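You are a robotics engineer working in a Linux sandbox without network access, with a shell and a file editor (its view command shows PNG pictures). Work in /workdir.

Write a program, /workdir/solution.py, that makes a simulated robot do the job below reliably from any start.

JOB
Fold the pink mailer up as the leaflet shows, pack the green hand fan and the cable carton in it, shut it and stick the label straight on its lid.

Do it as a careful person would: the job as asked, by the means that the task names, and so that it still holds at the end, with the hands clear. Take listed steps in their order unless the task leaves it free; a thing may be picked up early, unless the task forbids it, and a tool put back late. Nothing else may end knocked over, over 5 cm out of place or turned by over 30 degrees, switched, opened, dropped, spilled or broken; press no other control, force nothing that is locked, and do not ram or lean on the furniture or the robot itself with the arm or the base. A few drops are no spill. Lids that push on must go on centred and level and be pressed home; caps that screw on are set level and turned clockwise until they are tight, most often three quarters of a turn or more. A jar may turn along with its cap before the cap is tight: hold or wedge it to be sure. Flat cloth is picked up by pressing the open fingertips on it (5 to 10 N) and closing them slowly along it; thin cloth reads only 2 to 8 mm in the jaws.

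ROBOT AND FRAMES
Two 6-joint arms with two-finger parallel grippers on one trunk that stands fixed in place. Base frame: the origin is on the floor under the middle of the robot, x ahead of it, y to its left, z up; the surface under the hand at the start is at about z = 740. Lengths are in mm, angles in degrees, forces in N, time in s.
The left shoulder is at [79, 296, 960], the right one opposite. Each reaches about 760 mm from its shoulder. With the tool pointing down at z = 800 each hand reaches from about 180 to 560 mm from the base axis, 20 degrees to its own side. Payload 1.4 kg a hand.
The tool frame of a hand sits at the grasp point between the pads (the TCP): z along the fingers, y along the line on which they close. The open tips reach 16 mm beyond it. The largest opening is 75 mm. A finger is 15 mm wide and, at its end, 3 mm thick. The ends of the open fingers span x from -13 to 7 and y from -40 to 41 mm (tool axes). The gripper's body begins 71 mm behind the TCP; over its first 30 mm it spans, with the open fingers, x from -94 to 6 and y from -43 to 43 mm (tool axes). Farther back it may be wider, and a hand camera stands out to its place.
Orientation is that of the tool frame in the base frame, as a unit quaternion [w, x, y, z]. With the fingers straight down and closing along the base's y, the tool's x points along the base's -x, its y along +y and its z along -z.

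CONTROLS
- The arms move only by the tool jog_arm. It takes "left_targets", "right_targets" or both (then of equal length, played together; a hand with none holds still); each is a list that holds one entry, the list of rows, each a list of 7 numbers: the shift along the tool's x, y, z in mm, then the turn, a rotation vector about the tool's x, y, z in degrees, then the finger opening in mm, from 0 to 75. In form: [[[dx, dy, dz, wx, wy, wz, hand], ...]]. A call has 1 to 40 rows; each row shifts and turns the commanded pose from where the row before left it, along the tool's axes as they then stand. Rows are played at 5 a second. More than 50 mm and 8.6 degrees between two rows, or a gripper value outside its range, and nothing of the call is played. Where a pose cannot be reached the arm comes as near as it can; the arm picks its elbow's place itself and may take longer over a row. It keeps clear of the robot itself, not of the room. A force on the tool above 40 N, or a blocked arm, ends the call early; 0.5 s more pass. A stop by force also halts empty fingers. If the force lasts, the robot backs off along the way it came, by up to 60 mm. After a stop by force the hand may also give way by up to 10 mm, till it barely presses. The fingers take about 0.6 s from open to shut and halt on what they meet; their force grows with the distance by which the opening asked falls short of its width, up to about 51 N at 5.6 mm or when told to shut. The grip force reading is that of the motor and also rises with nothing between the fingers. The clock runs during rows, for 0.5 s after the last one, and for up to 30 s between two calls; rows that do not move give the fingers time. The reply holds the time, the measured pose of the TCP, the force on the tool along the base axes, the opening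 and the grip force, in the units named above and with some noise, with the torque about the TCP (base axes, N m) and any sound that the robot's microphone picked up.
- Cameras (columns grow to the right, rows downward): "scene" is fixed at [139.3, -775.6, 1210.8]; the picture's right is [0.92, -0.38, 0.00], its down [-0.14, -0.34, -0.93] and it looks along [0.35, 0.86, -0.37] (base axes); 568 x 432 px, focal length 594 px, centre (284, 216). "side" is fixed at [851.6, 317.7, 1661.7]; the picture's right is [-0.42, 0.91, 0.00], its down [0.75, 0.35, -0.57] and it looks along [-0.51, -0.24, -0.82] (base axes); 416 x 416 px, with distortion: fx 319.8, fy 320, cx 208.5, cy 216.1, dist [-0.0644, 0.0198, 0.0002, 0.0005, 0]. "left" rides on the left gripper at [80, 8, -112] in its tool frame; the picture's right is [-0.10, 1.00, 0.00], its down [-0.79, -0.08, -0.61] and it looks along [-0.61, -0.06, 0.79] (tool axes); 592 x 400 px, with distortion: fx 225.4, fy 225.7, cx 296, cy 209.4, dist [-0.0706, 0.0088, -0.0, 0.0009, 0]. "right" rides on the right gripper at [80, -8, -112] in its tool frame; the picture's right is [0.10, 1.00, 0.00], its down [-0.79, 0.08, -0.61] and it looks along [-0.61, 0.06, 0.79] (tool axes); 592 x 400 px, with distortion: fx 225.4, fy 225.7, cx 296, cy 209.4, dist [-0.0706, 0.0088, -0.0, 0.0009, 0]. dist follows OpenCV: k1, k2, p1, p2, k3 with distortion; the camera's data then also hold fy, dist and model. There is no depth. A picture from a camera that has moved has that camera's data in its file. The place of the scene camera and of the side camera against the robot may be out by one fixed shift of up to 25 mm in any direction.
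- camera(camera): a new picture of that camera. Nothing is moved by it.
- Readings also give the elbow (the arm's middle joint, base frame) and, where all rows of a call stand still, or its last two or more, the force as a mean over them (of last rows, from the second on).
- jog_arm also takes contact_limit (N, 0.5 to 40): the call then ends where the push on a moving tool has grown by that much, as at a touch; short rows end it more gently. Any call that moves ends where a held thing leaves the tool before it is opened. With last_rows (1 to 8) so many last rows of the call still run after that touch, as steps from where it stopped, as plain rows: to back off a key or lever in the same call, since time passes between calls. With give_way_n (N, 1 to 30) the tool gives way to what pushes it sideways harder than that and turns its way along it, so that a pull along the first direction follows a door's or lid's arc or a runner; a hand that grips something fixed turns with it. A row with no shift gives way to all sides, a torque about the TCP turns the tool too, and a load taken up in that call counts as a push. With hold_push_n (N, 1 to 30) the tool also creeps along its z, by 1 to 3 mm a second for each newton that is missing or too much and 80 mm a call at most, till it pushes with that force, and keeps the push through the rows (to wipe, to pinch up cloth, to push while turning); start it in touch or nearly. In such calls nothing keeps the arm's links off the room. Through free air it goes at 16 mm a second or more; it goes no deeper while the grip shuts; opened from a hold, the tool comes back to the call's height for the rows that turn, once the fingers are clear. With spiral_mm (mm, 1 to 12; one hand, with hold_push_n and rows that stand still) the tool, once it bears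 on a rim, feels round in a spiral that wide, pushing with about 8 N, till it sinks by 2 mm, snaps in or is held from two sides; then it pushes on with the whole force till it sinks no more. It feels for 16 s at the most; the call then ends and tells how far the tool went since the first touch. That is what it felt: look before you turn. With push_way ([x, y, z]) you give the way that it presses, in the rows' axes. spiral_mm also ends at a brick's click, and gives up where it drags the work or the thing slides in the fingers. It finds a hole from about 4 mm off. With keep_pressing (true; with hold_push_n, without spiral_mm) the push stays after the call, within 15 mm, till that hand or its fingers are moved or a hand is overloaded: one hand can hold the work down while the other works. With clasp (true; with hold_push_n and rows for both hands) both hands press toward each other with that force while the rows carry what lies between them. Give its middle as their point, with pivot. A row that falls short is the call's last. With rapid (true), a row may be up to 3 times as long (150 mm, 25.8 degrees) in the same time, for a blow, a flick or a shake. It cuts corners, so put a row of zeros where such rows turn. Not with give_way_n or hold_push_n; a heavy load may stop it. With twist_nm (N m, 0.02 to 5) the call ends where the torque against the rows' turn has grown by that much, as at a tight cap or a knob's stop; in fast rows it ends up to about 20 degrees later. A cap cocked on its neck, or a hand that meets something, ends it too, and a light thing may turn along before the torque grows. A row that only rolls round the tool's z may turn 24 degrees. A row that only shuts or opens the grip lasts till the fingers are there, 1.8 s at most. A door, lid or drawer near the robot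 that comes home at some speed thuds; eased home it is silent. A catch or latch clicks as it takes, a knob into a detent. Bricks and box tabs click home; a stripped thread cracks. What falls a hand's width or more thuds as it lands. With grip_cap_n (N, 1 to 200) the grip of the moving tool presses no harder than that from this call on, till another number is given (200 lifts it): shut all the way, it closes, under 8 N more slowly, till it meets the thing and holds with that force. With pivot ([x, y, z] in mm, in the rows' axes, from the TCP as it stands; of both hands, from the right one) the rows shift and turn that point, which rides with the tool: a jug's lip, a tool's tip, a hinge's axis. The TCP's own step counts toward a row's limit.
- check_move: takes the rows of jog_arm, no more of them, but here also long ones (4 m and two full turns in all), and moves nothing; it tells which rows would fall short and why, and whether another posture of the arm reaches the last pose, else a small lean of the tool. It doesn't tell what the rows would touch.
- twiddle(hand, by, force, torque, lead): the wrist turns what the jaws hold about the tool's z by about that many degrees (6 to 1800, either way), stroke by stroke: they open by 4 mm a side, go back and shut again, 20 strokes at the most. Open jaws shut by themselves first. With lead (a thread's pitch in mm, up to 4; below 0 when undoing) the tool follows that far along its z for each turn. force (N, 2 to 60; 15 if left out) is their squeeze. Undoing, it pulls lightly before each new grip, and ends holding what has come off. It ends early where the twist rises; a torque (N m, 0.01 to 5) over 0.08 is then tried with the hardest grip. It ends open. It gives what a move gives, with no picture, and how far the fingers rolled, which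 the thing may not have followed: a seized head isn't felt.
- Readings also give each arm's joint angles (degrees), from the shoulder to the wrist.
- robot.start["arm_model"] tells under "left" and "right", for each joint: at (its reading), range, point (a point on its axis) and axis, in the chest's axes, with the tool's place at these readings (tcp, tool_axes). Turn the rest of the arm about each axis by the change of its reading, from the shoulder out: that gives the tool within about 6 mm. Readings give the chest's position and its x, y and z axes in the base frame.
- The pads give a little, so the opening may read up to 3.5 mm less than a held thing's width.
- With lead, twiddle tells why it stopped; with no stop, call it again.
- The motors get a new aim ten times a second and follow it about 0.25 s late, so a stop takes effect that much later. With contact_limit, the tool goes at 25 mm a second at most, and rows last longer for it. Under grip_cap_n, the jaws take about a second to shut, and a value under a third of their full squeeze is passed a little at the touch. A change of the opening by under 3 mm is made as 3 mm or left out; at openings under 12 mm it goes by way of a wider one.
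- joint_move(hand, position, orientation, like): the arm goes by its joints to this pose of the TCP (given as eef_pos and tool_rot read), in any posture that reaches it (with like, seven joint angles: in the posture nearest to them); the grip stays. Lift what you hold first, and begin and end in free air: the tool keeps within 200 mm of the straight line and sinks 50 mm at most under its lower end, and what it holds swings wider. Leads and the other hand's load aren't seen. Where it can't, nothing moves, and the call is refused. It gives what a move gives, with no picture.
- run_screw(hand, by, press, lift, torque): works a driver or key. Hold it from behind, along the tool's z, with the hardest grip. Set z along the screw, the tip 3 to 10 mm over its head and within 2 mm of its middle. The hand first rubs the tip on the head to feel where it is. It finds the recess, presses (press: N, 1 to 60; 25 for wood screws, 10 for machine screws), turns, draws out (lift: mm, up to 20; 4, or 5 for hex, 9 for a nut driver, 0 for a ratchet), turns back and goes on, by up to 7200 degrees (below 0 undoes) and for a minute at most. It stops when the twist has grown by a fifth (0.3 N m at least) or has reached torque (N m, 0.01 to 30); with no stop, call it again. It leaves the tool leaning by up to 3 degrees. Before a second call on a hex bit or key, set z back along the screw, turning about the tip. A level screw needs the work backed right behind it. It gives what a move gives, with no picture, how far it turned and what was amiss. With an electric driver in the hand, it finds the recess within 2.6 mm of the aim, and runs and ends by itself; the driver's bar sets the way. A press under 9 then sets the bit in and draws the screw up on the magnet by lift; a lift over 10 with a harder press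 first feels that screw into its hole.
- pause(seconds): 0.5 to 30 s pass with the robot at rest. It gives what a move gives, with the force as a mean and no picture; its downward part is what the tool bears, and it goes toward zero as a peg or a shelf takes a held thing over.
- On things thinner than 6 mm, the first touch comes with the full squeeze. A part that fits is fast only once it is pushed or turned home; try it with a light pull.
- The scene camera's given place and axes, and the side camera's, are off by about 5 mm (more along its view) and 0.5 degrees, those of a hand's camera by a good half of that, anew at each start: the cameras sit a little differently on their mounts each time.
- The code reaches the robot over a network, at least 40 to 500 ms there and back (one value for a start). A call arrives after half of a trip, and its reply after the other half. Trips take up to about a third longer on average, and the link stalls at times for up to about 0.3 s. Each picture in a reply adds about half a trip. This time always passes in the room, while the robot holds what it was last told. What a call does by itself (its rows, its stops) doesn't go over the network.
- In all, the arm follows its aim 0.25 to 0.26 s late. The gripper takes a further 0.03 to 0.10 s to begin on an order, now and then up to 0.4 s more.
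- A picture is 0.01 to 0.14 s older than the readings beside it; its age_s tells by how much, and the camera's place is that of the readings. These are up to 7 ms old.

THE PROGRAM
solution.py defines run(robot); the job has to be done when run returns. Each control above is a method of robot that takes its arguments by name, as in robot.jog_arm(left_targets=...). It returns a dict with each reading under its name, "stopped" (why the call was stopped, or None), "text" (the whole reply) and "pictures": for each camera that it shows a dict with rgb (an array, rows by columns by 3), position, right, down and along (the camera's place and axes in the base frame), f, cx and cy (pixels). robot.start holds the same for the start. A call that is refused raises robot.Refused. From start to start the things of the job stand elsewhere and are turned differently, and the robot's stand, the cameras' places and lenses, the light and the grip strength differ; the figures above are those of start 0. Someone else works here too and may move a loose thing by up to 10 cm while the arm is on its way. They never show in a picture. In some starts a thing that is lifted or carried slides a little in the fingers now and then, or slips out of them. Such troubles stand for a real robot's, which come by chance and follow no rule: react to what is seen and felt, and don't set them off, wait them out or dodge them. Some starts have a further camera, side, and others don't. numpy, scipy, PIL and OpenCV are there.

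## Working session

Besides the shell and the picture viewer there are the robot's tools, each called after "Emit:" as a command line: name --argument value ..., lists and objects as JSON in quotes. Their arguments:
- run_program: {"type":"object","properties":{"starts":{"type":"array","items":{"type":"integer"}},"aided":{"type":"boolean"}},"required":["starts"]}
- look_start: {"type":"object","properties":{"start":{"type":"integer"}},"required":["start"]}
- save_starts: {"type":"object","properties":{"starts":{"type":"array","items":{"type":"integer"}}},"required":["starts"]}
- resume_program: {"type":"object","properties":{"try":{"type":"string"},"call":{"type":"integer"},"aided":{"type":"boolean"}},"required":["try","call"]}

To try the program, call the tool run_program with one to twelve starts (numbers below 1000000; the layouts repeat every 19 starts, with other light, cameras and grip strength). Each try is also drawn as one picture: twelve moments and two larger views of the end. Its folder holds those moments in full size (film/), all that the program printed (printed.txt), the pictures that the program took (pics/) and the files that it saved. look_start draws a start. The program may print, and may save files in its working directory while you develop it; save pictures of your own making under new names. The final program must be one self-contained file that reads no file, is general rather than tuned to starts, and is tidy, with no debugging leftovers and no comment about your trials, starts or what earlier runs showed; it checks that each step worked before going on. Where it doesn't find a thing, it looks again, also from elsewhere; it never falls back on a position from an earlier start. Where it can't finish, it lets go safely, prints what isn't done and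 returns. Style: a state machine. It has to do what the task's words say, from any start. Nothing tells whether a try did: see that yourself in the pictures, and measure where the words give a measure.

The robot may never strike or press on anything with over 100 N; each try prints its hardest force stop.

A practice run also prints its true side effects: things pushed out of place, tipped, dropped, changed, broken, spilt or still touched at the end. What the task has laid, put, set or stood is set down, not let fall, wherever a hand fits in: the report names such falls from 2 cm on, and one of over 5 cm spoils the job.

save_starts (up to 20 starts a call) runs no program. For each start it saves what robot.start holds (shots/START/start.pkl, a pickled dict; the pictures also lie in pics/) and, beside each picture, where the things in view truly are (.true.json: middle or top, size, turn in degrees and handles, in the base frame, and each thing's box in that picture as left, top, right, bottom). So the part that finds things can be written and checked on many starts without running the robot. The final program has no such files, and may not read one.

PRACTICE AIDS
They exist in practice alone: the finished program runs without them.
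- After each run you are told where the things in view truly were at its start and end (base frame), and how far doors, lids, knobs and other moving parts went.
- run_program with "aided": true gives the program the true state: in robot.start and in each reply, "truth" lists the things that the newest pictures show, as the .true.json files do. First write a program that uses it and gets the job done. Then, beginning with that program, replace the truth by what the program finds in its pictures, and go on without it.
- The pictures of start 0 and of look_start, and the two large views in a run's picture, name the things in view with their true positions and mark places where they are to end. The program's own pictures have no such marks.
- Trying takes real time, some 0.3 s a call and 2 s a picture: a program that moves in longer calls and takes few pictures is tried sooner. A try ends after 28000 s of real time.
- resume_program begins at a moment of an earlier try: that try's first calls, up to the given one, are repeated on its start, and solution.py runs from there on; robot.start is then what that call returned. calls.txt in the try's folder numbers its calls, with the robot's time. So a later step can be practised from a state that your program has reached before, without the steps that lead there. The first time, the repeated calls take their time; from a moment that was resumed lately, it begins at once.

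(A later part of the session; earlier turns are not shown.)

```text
truly, at the start (base frame, mm): pink mailer middle [251.0, -68.0, 741.0], turned -90.0 degrees; green hand fan middle [313.0, 449.0, 761.0], turned -39.0 degrees; pink mailer inside top [255.0, -68.0, 743.0], turned -90.0 degrees; cable carton middle [358.0, 255.0, 749.0], turned -149.0 degrees; label middle [498.0, -370.0, 815.0], turned -63.0 degrees; pink mailer left inner wall middle [253.0, 164.0, 741.0], turned to 0.0 degrees (shut 90.0, open 0.0); pink mailer left back ear middle [350.0, 69.0, 741.0], turned to 0.0 degrees (shut 90.0, open 0.0); pink mailer left wall top middle [253.0, 124.0, 741.0], turned to 0.0 degrees (shut 90.0, open 0.0); pink mailer left outer wall middle [252.0, 83.0, 741.0], turned to 0.0 degrees (shut 90.0, open 0.0); pink mailer left lid wing middle [449.0, 61.0, 741.0], turned to 0.0 degrees (shut 90.0, open 0.0); pink mailer back wall middle [351.0, -68.0, 741.0], turned to -0.0 degrees (shut 90.0, open 0.0); pink mailer front wall middle [153.0, -67.0, 741.0], turned to 0.0 degrees (shut 90.0, open 0.0); pink mailer right outer wall middle [250.0, -219.0, 741.0], turned to -0.0 degrees (shut 90.0, open 0.0); pink mailer right back ear middle [348.0, -206.0, 741.0], turned to 0.0 degrees (shut 90.0, open 0.0); pink mailer right front ear middle [153.0, -205.0, 741.0], turned to -0.0 degrees (shut 90.0, open 0.0); pink mailer right wall top middle [250.0, -259.0, 741.0], turned to 0.0 degrees (shut 90.0, open 0.0)
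truly, at the end (base frame, mm): label middle [365.0, 73.0, 816.0], turned -72.0 degrees; pink mailer left wall top middle [329.0, 178.0, 816.0], turned to 90.5 degrees (shut 90.0, open 0.0); pink mailer right wall top middle [399.0, -31.0, 817.0], turned to 90.1 degrees (shut 90.0, open 0.0); pink mailer left outer wall middle [328.0, 182.0, 779.0], turned to 89.6 degrees (shut 90.0, open 0.0); pink mailer left inner wall middle [330.0, 175.0, 779.0], turned to 88.9 degrees (shut 90.0, open 0.0); pink mailer right outer wall middle [400.0, -34.0, 779.0], turned to 89.6 degrees (shut 90.0, open 0.0); pink mailer right lid wing middle [397.0, -21.0, 786.0], turned to 92.1 degrees (shut 90.0, open 0.0); pink mailer right inner wall middle [398.0, -27.0, 780.0], turned to 89.3 degrees (shut 90.0, open 0.0); pink mailer lid middle [364.0, 74.0, 814.0], turned to 91.2 degrees (shut 90.0, open 0.0); pink mailer back wall middle [422.0, 93.0, 779.0], turned to 91.0 degrees (shut 90.0, open 0.0); pink mailer tuck flap middle [308.0, 55.0, 778.0], turned to 88.4 degrees (shut 90.0, open 0.0); pink mailer front wall middle [305.0, 54.0, 779.0], turned to 89.4 degrees (shut 90.0, open 0.0); label feeder middle [527.0, -355.0, 777.0], turned -62.0 degrees; mailer leaflet middle [742.0, 63.0, 873.0], turned -84.0 degrees
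truly, parts that move: pink mailer left inner wall turns from 90 (shut) to 0 (open) degrees: 0 at the start, 0 to 107.8 on the way, 88.9 at the end; pink mailer left back ear turns from 90 (shut) to 0 (open) degrees: 0 at the start, -39 to 157.6 on the way, 89.5 at the end; pink mailer left wall top turns from 90 (shut) to 0 (open) degrees: 0 at the start, 0 to 99.3 on the way, 90.5 at the end; pink mailer left outer wall turns from 90 (shut) to 0 (open) degrees: 0 at the start, -0.1 to 90.3 on the way, 89.6 at the end; pink mailer left lid wing turns from 90 (shut) to 0 (open) degrees: 0 at the start, -3 to 172 on the way, 92.2 at the end; pink mailer back wall turns from 90 (shut) to 0 (open) degrees: -0 at the start, -1.3 to 151.2 on the way, 91 at the end; pink mailer front wall turns from 90 (shut) to 0 (open) degrees: 0 at the start, 0 to 147.1 on the way, 89.4 at the end; pink mailer right outer wall turns from 90 (shut) to 0 (open) degrees: -0 at the start, -0.1 to 90.3 on the way, 89.6 at the end
The mailer is folded, packed, shut and labelled.

start 219: the program ran to its end; ended at 928 s after 643 calls; force stops 0; side effects: none; picture: runs/115_start219/film.png
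truly, at the start (base frame, mm): pink mailer middle [442.0, -86.0, 741.0], turned -122.0 degrees; green hand fan middle [428.0, 334.0, 761.0], turned 174.0 degrees; pink mailer inside top [445.0, -88.0, 743.0], turned -122.0 degrees; cable carton middle [733.0, 152.0, 749.0], turned -118.0 degrees; label middle [629.0, -447.0, 815.0], turned -70.0 degrees; pink mailer right front ear middle [287.0, -151.0, 741.0], turned to -0.0 degrees (shut 90.0, open 0.0); pink mailer right outer wall middle [363.0, -214.0, 741.0], turned to -0.0 degrees (shut 90.0, open 0.0); pink mailer right wall top middle [341.0, -249.0, 741.0], turned to 0.0 degrees (shut 90.0, open 0.0); pink mailer right inner wall middle [320.0, -283.0, 741.0], turned to 0.0 degrees (shut 90.0, open 0.0); pink mailer front wall middle [358.0, -34.0, 741.0], turned to 0.0 degrees (shut 90.0, open 0.0); pink mailer left front ear middle [431.0, 83.0, 741.0], turned to -0.0 degrees (shut 90.0, open 0.0); pink mailer right back ear middle [453.0, -254.0, 741.0], turned to 0.0 degrees (shut 90.0, open 0.0); pink mailer back wall middle [526.0, -138.0, 741.0], turned to -0.0 degrees (shut 90.0, open 0.0); pink mailer left outer wall middle [521.0, 43.0, 741.0], turned to 0.0 degrees (shut 90.0, open 0.0); pink mailer left wall top middle [543.0, 78.0, 741.0], turned to 0.0 degrees (shut 90.0, open 0.0); pink mailer right lid wing middle [541.0, -300.0, 741.0], turned to 0.0 degrees (shut 90.0, open 0.0)
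truly, at the end (base frame, mm): label middle [382.0, 8.0, 816.0], turned -90.0 degrees; pink mailer left wall top middle [379.0, 118.0, 816.0], turned to 91.4 degrees (shut 90.0, open 0.0); pink mailer right wall top middle [380.0, -103.0, 817.0], turned to 88.8 degrees (shut 90.0, open 0.0); pink mailer left outer wall middle [379.0, 121.0, 779.0], turned to 89.6 degrees (shut 90.0, open 0.0); pink mailer right outer wall middle [380.0, -106.0, 779.0], turned to 89.6 degrees (shut 90.0, open 0.0); pink mailer left inner wall middle [379.0, 114.0, 779.0], turned to 88.0 degrees (shut 90.0, open 0.0); pink mailer right inner wall middle [380.0, -99.0, 780.0], turned to 90.7 degrees (shut 90.0, open 0.0); pink mailer right lid wing middle [381.0, -94.0, 786.0], turned to 92.0 degrees (shut 90.0, open 0.0); pink mailer lid middle [380.0, 7.0, 814.0], turned to 91.2 degrees (shut 90.0, open 0.0); pink mailer back wall middle [440.0, 8.0, 779.0], turned to 91.0 degrees (shut 90.0, open 0.0); pink mailer tuck flap middle [321.0, 7.0, 778.0], turned to 88.5 degrees (shut 90.0, open 0.0); pink mailer front wall middle [318.0, 7.0, 779.0], turned to 89.3 degrees (shut 90.0, open 0.0); label feeder middle [659.0, -435.0, 777.0], turned -70.0 degrees
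truly, parts that move: pink mailer right front ear turns from 90 (shut) to 0 (open) degrees: -0 at the start, -22.9 to 152 on the way, 90 at the end; pink mailer right outer wall turns from 90 (shut) to 0 (open) degrees: -0 at the start, -0.1 to 90.3 on the way, 89.6 at the end; pink mailer right wall top turns from 90 (shut) to 0 (open) degrees: 0 at the start, 0 to 90.4 on the way, 88.8 at the end; pink mailer right inner wall turns from 90 (shut) to 0 (open) degrees: 0 at the start, 0 to 110.9 on the way, 90.7 at the end; pink mailer front wall turns from 90 (shut) to 0 (open) degrees: 0 at the start, -0.1 to 146.5 on the way, 89.3 at the end; pink mailer left front ear turns from 90 (shut) to 0 (open) degrees: -0 at the start, -22.9 to 156.7 on the way, 89.5 at the end; pink mailer right back ear turns from 90 (shut) to 0 (open) degrees: 0 at the start, -33 to 155.5 on the way, 90 at the end; pink mailer back wall turns from 90 (shut) to 0 (open) degrees: -0 at the start, -1.2 to 149.6 on the way, 91 at the end
The mailer is folded, packed, shut and labelled.

start 220: the program ran to its end; ended at 1051 s after 636 calls; force stops 0; side effects: none; picture: runs/115_start220/film.png
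truly, at the start (base frame, mm): pink mailer middle [301.0, -20.0, 741.0], turned -79.0 degrees; green hand fan middle [408.0, 396.0, 761.0], turned -162.0 degrees; pink mailer inside top [305.0, -19.0, 743.0], turned -79.0 degrees; cable carton middle [619.0, 236.0, 749.0], turned 30.0 degrees; label middle [469.0, -449.0, 815.0], turned -67.0 degrees; pink mailer right outer wall middle [330.0, -168.0, 741.0], turned to -0.0 degrees (shut 90.0, open 0.0); pink mailer right front ear middle [231.0, -173.0, 741.0], turned to -0.0 degrees (shut 90.0, open 0.0); pink mailer left outer wall middle [272.0, 129.0, 741.0], turned to 0.0 degrees (shut 90.0, open 0.0); pink mailer right wall top middle [338.0, -208.0, 741.0], turned to 0.0 degrees (shut 90.0, open 0.0); pink mailer left wall top middle [264.0, 169.0, 741.0], turned to 0.0 degrees (shut 90.0, open 0.0); pink mailer left back ear middle [370.0, 134.0, 741.0], turned to 0.0 degrees (shut 90.0, open 0.0); pink mailer right back ear middle [423.0, -136.0, 741.0], turned to 0.0 degrees (shut 90.0, open 0.0); pink mailer front wall middle [204.0, -39.0, 741.0], turned to 0.0 degrees (shut 90.0, open 0.0); pink mailer left inner wall middle [256.0, 208.0, 741.0], turned to 0.0 degrees (shut 90.0, open 0.0); pink mailer back wall middle [398.0, 0.0, 741.0], turned to -0.0 degrees (shut 90.0, open 0.0); pink mailer right inner wall middle [345.0, -247.0, 741.0], turned to 0.0 degrees (shut 90.0, open 0.0)
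truly, at the end (base frame, mm): green hand fan middle [396.0, 17.0, 764.0], turned -160.0 degrees; label middle [400.0, 11.0, 820.0], turned -72.0 degrees; pink mailer left wall top middle [365.0, 117.0, 816.0], turned to 90.9 degrees (shut 90.0, open 0.0); pink mailer right wall top middle [434.0, -92.0, 817.0], turned to 89.0 degrees (shut 90.0, open 0.0); pink mailer left outer wall middle [364.0, 120.0, 779.0], turned to 89.6 degrees (shut 90.0, open 0.0); pink mailer left lid wing middle [367.0, 108.0, 790.0], turned to 91.9 degrees (shut 90.0, open 0.0); pink mailer right outer wall middle [435.0, -95.0, 779.0], turned to 89.6 degrees (shut 90.0, open 0.0); pink mailer right lid wing middle [430.0, -83.0, 790.0], turned to 93.4 degrees (shut 90.0, open 0.0); pink mailer right inner wall middle [433.0, -89.0, 780.0], turned to 90.4 degrees (shut 90.0, open 0.0); pink mailer lid middle [400.0, 13.0, 818.0], turned to 87.7 degrees (shut 90.0, open 0.0); pink mailer tuck flap middle [343.0, -6.0, 785.0], turned to 91.9 degrees (shut 90.0, open 0.0); pink mailer back wall middle [457.0, 32.0, 779.0], turned to 90.9 degrees (shut 90.0, open 0.0); pink mailer front wall middle [340.0, -7.0, 779.0], turned to 89.3 degrees (shut 90.0, open 0.0); label feeder middle [499.0, -437.0, 777.0], turned -67.0 degrees; mailer leaflet middle [823.0, 18.0, 873.0], turned -80.0 degrees
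truly, parts that move: pink mailer right outer wall turns from 90 (shut) to 0 (open) degrees: -0 at the start, -0.1 to 90.3 on the way, 89.6 at the end; pink mailer right front ear turns from 90 (shut) to 0 (open) degrees: -0 at the start, -19.9 to 151.8 on the way, 89.6 at the end; pink mailer left outer wall turns from 90 (shut) to 0 (open) degrees: 0 at the start, -0.1 to 90.3 on the way, 89.6 at the end; pink mailer right wall top turns from 90 (shut) to 0 (open) degrees: 0 at the start, 0 to 90.6 on the way, 89 at the end; pink mailer left wall top turns from 90 (shut) to 0 (open) degrees: 0 at the start, 0 to 99.2 on the way, 90.9 at the end; pink mailer left back ear turns from 90 (shut) to 0 (open) degrees: 0 at the start, -36.1 to 154.2 on the way, 89.6 at the end; pink mailer right back ear turns from 90 (shut) to 0 (open) degrees: 0 at the start, -36.1 to 154.9 on the way, 90 at the end; pink mailer front wall turns from 90 (shut) to 0 (open) degrees: 0 at the start, 0 to 145.3 on the way, 89.3 at the end
clear_table: the carton has moved
The mailer is folded, packed, shut and labelled.

start 221: the program ran to its end; ended at 965 s after 610 calls; force stops 0; side effects: none; picture: runs/115_start221/film.png
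truly, at the start (base frame, mm): pink mailer middle [358.0, -121.0, 741.0], turned -89.0 degrees; green hand fan middle [324.0, 396.0, 761.0], turned -133.0 degrees; pink mailer inside top [362.0, -121.0, 743.0], turned -89.0 degrees; cable carton middle [487.0, 158.0, 749.0], turned 4.0 degrees; label middle [503.0, -381.0, 815.0], turned -66.0 degrees; pink mailer front wall middle [259.0, -123.0, 741.0], turned to 0.0 degrees (shut 90.0, open 0.0); pink mailer right front ear middle [263.0, -260.0, 741.0], turned to -0.0 degrees (shut 90.0, open 0.0); pink mailer right outer wall middle [361.0, -272.0, 741.0], turned to -0.0 degrees (shut 90.0, open 0.0); pink mailer back wall middle [457.0, -119.0, 741.0], turned to -0.0 degrees (shut 90.0, open 0.0); pink mailer left front ear middle [257.0, 15.0, 741.0], turned to -0.0 degrees (shut 90.0, open 0.0); pink mailer right wall top middle [362.0, -313.0, 741.0], turned to 0.0 degrees (shut 90.0, open 0.0); pink mailer left outer wall middle [355.0, 30.0, 741.0], turned to 0.0 degrees (shut 90.0, open 0.0); pink mailer right back ear middle [458.0, -256.0, 741.0], turned to 0.0 degrees (shut 90.0, open 0.0); pink mailer right inner wall middle [363.0, -353.0, 741.0], turned to 0.0 degrees (shut 90.0, open 0.0); pink mailer left back ear middle [453.0, 19.0, 741.0], turned to 0.0 degrees (shut 90.0, open 0.0); pink mailer left wall top middle [354.0, 71.0, 741.0], turned to 0.0 degrees (shut 90.0, open 0.0)
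truly, at the end (base frame, mm): label middle [386.0, 65.0, 816.0], turned -91.0 degrees; pink mailer left wall top middle [388.0, 175.0, 817.0], turned to 90.0 degrees (shut 90.0, open 0.0); pink mailer right wall top middle [384.0, -45.0, 817.0], turned to 88.4 degrees (shut 90.0, open 0.0); pink mailer left outer wall middle [389.0, 179.0, 779.0], turned to 89.6 degrees (shut 90.0, open 0.0); pink mailer right outer wall middle [384.0, -48.0, 779.0], turned to 89.6 degrees (shut 90.0, open 0.0); pink mailer left lid wing middle [390.0, 166.0, 786.0], turned to 91.1 degrees (shut 90.0, open 0.0); pink mailer left inner wall middle [388.0, 171.0, 780.0], turned to 89.5 degrees (shut 90.0, open 0.0); pink mailer right inner wall middle [384.0, -41.0, 780.0], turned to 91.0 degrees (shut 90.0, open 0.0); pink mailer right lid wing middle [385.0, -36.0, 786.0], turned to 92.5 degrees (shut 90.0, open 0.0); pink mailer lid middle [386.0, 65.0, 814.0], turned to 91.2 degrees (shut 90.0, open 0.0); pink mailer tuck flap middle [327.0, 66.0, 778.0], turned to 88.5 degrees (shut 90.0, open 0.0); pink mailer front wall middle [324.0, 66.0, 779.0], turned to 89.3 degrees (shut 90.0, open 0.0); pink mailer back wall middle [447.0, 64.0, 779.0], turned to 91.0 degrees (shut 90.0, open 0.0); label feeder middle [533.0, -368.0, 777.0], turned -66.0 degrees; mailer leaflet middle [785.0, 21.0, 873.0], turned -92.0 degrees
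truly, parts that move: pink mailer front wall turns from 90 (shut) to 0 (open) degrees: 0 at the start, 0 to 145 on the way, 89.3 at the end; pink mailer right front ear turns from 90 (shut) to 0 (open) degrees: -0 at the start, -19.2 to 151.5 on the way, 89.5 at the end; pink mailer right outer wall turns from 90 (shut) to 0 (open) degrees: -0 at the start, -0.1 to 90.3 on the way, 89.6 at the end; pink mailer back wall turns from 90 (shut) to 0 (open) degrees: -0 at the start, -1.1 to 150.5 on the way, 91 at the end; pink mailer left front ear turns from 90 (shut) to 0 (open) degrees: -0 at the start, -19.2 to 153.3 on the way, 89.5 at the end; pink mailer right wall top turns from 90 (shut) to 0 (open) degrees: 0 at the start, 0 to 90.2 on the way, 88.4 at the end; pink mailer left outer wall turns from 90 (shut) to 0 (open) degrees: 0 at the start, -0.1 to 90.3 on the way, 89.6 at the end; pink mailer right back ear turns from 90 (shut) to 0 (open) degrees: 0 at the start, -34.9 to 156.6 on the way, 89.6 at the end
The mailer is folded, packed, shut and labelled.

start 222: the program ran to its end; ended at 930 s after 610 calls; force stops 0; side effects: none; picture: runs/115_start222/film.png
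truly, at the start (base frame, mm): pink mailer middle [307.0, -161.0, 741.0], turned -113.0 degrees; green hand fan middle [310.0, 274.0, 761.0], turned -21.0 degrees; pink mailer inside top [310.0, -162.0, 743.0], turned -113.0 degrees; cable carton middle [471.0, 235.0, 749.0], turned 108.0 degrees; label middle [494.0, -436.0, 815.0], turned -105.0 degrees; pink mailer left front ear middle [270.0, 4.0, 741.0], turned to -0.0 degrees (shut 90.0, open 0.0); pink mailer left wall top middle [381.0, 16.0, 741.0], turned to 0.0 degrees (shut 90.0, open 0.0); pink mailer left outer wall middle [365.0, -22.0, 741.0], turned to 0.0 degrees (shut 90.0, open 0.0); pink mailer left inner wall middle [396.0, 53.0, 741.0], turned to 0.0 degrees (shut 90.0, open 0.0); pink mailer right back ear middle [343.0, -326.0, 741.0], turned to 0.0 degrees (shut 90.0, open 0.0); pink mailer back wall middle [398.0, -199.0, 741.0], turned to -0.0 degrees (shut 90.0, open 0.0); pink mailer right outer wall middle [248.0, -300.0, 741.0], turned to -0.0 degrees (shut 90.0, open 0.0); pink mailer front wall middle [215.0, -123.0, 741.0], turned to 0.0 degrees (shut 90.0, open 0.0); pink mailer right wall top middle [232.0, -338.0, 741.0], turned to 0.0 degrees (shut 90.0, open 0.0); pink mailer right lid wing middle [437.0, -357.0, 741.0], turned to 0.0 degrees (shut 90.0, open 0.0); pink mailer lid middle [488.0, -237.0, 741.0], turned to -0.0 degrees (shut 90.0, open 0.0)
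truly, at the end (base frame, mm): label middle [376.0, 24.0, 816.0], turned -90.0 degrees; pink mailer left wall top middle [374.0, 135.0, 816.0], turned to 90.9 degrees (shut 90.0, open 0.0); pink mailer right wall top middle [374.0, -85.0, 817.0], turned to 89.4 degrees (shut 90.0, open 0.0); pink mailer left outer wall middle [374.0, 139.0, 779.0], turned to 89.6 degrees (shut 90.0, open 0.0); pink mailer left inner wall middle [374.0, 132.0, 779.0], turned to 88.6 degrees (shut 90.0, open 0.0); pink mailer right outer wall middle [374.0, -88.0, 779.0], turned to 89.6 degrees (shut 90.0, open 0.0); pink mailer right inner wall middle [374.0, -81.0, 780.0], turned to 90.1 degrees (shut 90.0, open 0.0); pink mailer right lid wing middle [376.0, -75.0, 786.0], turned to 92.9 degrees (shut 90.0, open 0.0); pink mailer lid middle [374.0, 25.0, 814.0], turned to 91.2 degrees (shut 90.0, open 0.0); pink mailer back wall middle [435.0, 25.0, 779.0], turned to 91.0 degrees (shut 90.0, open 0.0); pink mailer tuck flap middle [315.0, 25.0, 778.0], turned to 88.5 degrees (shut 90.0, open 0.0); pink mailer front wall middle [312.0, 25.0, 779.0], turned to 89.3 degrees (shut 90.0, open 0.0); label feeder middle [525.0, -445.0, 777.0], turned -105.0 degrees; mailer leaflet middle [791.0, -152.0, 873.0], turned -98.0 degrees
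truly, parts that move: pink mailer left front ear turns from 90 (shut) to 0 (open) degrees: -0 at the start, -24.7 to 152.1 on the way, 89.5 at the end; pink mailer left wall top turns from 90 (shut) to 0 (open) degrees: 0 at the start, 0 to 99.5 on the way, 90.9 at the end; pink mailer left outer wall turns from 90 (shut) to 0 (open) degrees: 0 at the start, -0.1 to 90.3 on the way, 89.6 at the end; pink mailer left inner wall turns from 90 (shut) to 0 (open) degrees: 0 at the start, 0 to 108.1 on the way, 88.6 at the end; pink mailer right back ear turns from 90 (shut) to 0 (open) degrees: 0 at the start, -30.7 to 157.7 on the way, 90 at the end; pink mailer back wall turns from 90 (shut) to 0 (open) degrees: -0 at the start, -1.2 to 149 on the way, 91 at the end; pink mailer right outer wall turns from 90 (shut) to 0 (open) degrees: -0 at the start, -0.1 to 90.3 on the way, 89.6 at the end; pink mailer front wall turns from 90 (shut) to 0 (open) degrees: 0 at the start, 0 to 147.1 on the way, 89.3 at the end
The mailer is folded, packed, shut and labelled.

start 227: the program ran to its end; ended at 1087 s after 715 calls; force stops 0; side effects: none; picture: runs/115_start227/film.png
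truly, at the start (base frame, mm): pink mailer middle [307.0, 45.0, 741.0], turned -85.0 degrees; green hand fan middle [309.0, 414.0, 761.0], turned -179.0 degrees; pink mailer inside top [311.0, 46.0, 743.0], turned -85.0 degrees; cable carton middle [580.0, 373.0, 749.0], turned 159.0 degrees; label middle [508.0, -278.0, 815.0], turned -109.0 degrees; pink mailer front wall middle [208.0, 37.0, 741.0], turned to 0.0 degrees (shut 90.0, open 0.0); pink mailer right front ear middle [220.0, -100.0, 741.0], turned to -0.0 degrees (shut 90.0, open 0.0); pink mailer right outer wall middle [319.0, -105.0, 741.0], turned to -0.0 degrees (shut 90.0, open 0.0); pink mailer right wall top middle [322.0, -146.0, 741.0], turned to 0.0 degrees (shut 90.0, open 0.0); pink mailer back wall middle [405.0, 53.0, 741.0], turned to -0.0 degrees (shut 90.0, open 0.0); pink mailer left wall top middle [291.0, 236.0, 741.0], turned to 0.0 degrees (shut 90.0, open 0.0); pink mailer right back ear middle [415.0, -84.0, 741.0], turned to 0.0 degrees (shut 90.0, open 0.0); pink mailer left outer wall middle [294.0, 196.0, 741.0], turned to 0.0 degrees (shut 90.0, open 0.0); pink mailer left inner wall middle [288.0, 277.0, 741.0], turned to 0.0 degrees (shut 90.0, open 0.0); pink mailer right inner wall middle [325.0, -186.0, 741.0], turned to 0.0 degrees (shut 90.0, open 0.0); pink mailer left back ear middle [393.0, 190.0, 741.0], turned to 0.0 degrees (shut 90.0, open 0.0)
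truly, at the end (base frame, mm): pink mailer middle [371.0, 131.0, 741.0], turned -91.0 degrees; label middle [512.0, -278.0, 815.0], turned -110.0 degrees; pink mailer right wall top middle [368.0, 21.0, 817.0], turned to 89.5 degrees (shut 90.0, open 0.0); pink mailer left wall top middle [374.0, 241.0, 816.0], turned to 90.7 degrees (shut 90.0, open 0.0); pink mailer right outer wall middle [368.0, 18.0, 779.0], turned to 89.6 degrees (shut 90.0, open 0.0); pink mailer right lid wing middle [368.0, 31.0, 790.0], turned to 93.6 degrees (shut 90.0, open 0.0); pink mailer left outer wall middle [374.0, 245.0, 779.0], turned to 89.6 degrees (shut 90.0, open 0.0); pink mailer left lid wing middle [373.0, 232.0, 790.0], turned to 92.9 degrees (shut 90.0, open 0.0); pink mailer lid middle [371.0, 131.0, 818.0], turned to 87.9 degrees (shut 90.0, open 0.0); pink mailer tuck flap middle [312.0, 132.0, 785.0], turned to 91.7 degrees (shut 90.0, open 0.0); pink mailer back wall middle [432.0, 130.0, 779.0], turned to 91.0 degrees (shut 90.0, open 0.0); pink mailer front wall middle [309.0, 133.0, 779.0], turned to 89.2 degrees (shut 90.0, open 0.0); label feeder middle [543.0, -289.0, 777.0], turned -110.0 degrees; mailer leaflet middle [813.0, -24.0, 873.0], turned -81.0 degrees
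truly, parts that move: pink mailer front wall turns from 90 (shut) to 0 (open) degrees: 0 at the start, 0 to 146.1 on the way, 89.2 at the end; pink mailer right front ear turns from 90 (shut) to 0 (open) degrees: -0 at the start, -22.2 to 154.9 on the way, 90 at the end; pink mailer right outer wall turns from 90 (shut) to 0 (open) degrees: -0 at the start, -0.1 to 90.3 on the way, 89.6 at the end; pink mailer right wall top turns from 90 (shut) to 0 (open) degrees: 0 at the start, 0 to 91.2 on the way, 89.5 at the end; pink mailer back wall turns from 90 (shut) to 0 (open) degrees: -0 at the start, -1.2 to 150.3 on the way, 91 at the end; pink mailer left wall top turns from 90 (shut) to 0 (open) degrees: 0 at the start, 0 to 99.4 on the way, 90.7 at the end; pink mailer right back ear turns from 90 (shut) to 0 (open) degrees: 0 at the start, -35.4 to 158.9 on the way, 90 at the end; pink mailer left outer wall turns from 90 (shut) to 0 (open) degrees: 0 at the start, -0.1 to 90.3 on the way, 89.6 at the end
fold_wings: the right wing fold stands at 45 degrees
lay_label: the label is not in the hand
lay_label: the label is not in the hand
lay_label: the label is not in the hand
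Not done: lay label, tack label, release label, press label

start 228: the program ran to its end; ended at 962 s after 598 calls; force stops 0; side effects: none; picture: runs/115_start228/film.png
truly, at the start (base frame, mm): pink mailer middle [327.0, -46.0, 741.0], turned -95.0 degrees; green hand fan middle [279.0, 425.0, 761.0], turned 143.0 degrees; pink mailer inside top [331.0, -46.0, 743.0], turned -95.0 degrees; cable carton middle [506.0, 403.0, 749.0], turned -171.0 degrees; label middle [492.0, -310.0, 815.0], turned -108.0 degrees; pink mailer front wall middle [228.0, -37.0, 741.0], turned to 0.0 degrees (shut 90.0, open 0.0); pink mailer left inner wall middle [348.0, 185.0, 741.0], turned to 0.0 degrees (shut 90.0, open 0.0); pink mailer right front ear middle [217.0, -174.0, 741.0], turned to -0.0 degrees (shut 90.0, open 0.0); pink mailer left wall top middle [345.0, 145.0, 741.0], turned to 0.0 degrees (shut 90.0, open 0.0); pink mailer right outer wall middle [313.0, -196.0, 741.0], turned to -0.0 degrees (shut 90.0, open 0.0); pink mailer left outer wall middle [341.0, 104.0, 741.0], turned to 0.0 degrees (shut 90.0, open 0.0); pink mailer left front ear middle [242.0, 100.0, 741.0], turned to -0.0 degrees (shut 90.0, open 0.0); pink mailer back wall middle [425.0, -55.0, 741.0], turned to -0.0 degrees (shut 90.0, open 0.0); pink mailer right wall top middle [309.0, -237.0, 741.0], turned to 0.0 degrees (shut 90.0, open 0.0); pink mailer left back ear middle [437.0, 82.0, 741.0], turned to 0.0 degrees (shut 90.0, open 0.0); pink mailer right back ear middle [411.0, -192.0, 741.0], turned to 0.0 degrees (shut 90.0, open 0.0)
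truly, at the end (base frame, mm): label middle [372.0, 130.0, 816.0], turned -92.0 degrees; pink mailer left wall top middle [376.0, 241.0, 816.0], turned to 91.2 degrees (shut 90.0, open 0.0); pink mailer right wall top middle [368.0, 21.0, 817.0], turned to 90.0 degrees (shut 90.0, open 0.0); pink mailer left outer wall middle [376.0, 245.0, 779.0], turned to 89.6 degrees (shut 90.0, open 0.0); pink mailer right outer wall middle [367.0, 18.0, 779.0], turned to 89.6 degrees (shut 90.0, open 0.0); pink mailer left lid wing middle [377.0, 231.0, 786.0], turned to 93.6 degrees (shut 90.0, open 0.0); pink mailer left inner wall middle [376.0, 237.0, 779.0], turned to 88.3 degrees (shut 90.0, open 0.0); pink mailer right inner wall middle [368.0, 25.0, 780.0], turned to 89.5 degrees (shut 90.0, open 0.0); pink mailer right lid wing middle [369.0, 31.0, 786.0], turned to 93.0 degrees (shut 90.0, open 0.0); pink mailer lid middle [372.0, 131.0, 814.0], turned to 91.2 degrees (shut 90.0, open 0.0); pink mailer back wall middle [433.0, 129.0, 779.0], turned to 91.0 degrees (shut 90.0, open 0.0); pink mailer tuck flap middle [313.0, 133.0, 778.0], turned to 88.5 degrees (shut 90.0, open 0.0); pink mailer front wall middle [310.0, 134.0, 779.0], turned to 89.3 degrees (shut 90.0, open 0.0); label feeder middle [523.0, -320.0, 777.0], turned -108.0 degrees; mailer leaflet middle [761.0, -32.0, 873.0], turned -96.0 degrees
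truly, parts that move: pink mailer front wall turns from 90 (shut) to 0 (open) degrees: 0 at the start, 0 to 146.6 on the way, 89.3 at the end; pink mailer left inner wall turns from 90 (shut) to 0 (open) degrees: 0 at the start, 0 to 106.4 on the way, 88.3 at the end; pink mailer right front ear turns from 90 (shut) to 0 (open) degrees: -0 at the start, -23.7 to 156.9 on the way, 90 at the end; pink mailer left wall top turns from 90 (shut) to 0 (open) degrees: 0 at the start, 0 to 99.4 on the way, 91.2 at the end; pink mailer right outer wall turns from 90 (shut) to 0 (open) degrees: -0 at the start, -0.1 to 90.3 on the way, 89.6 at the end; pink mailer left outer wall turns from 90 (shut) to 0 (open) degrees: 0 at the start, -0.1 to 90.3 on the way, 89.6 at the end; pink mailer left front ear turns from 90 (shut) to 0 (open) degrees: -0 at the start, -23.7 to 155.6 on the way, 89.5 at the end; pink mailer back wall turns from 90 (shut) to 0 (open) degrees: -0 at the start, -1.2 to 149.9 on the way, 91 at the end
The mailer is folded, packed, shut and labelled.
```

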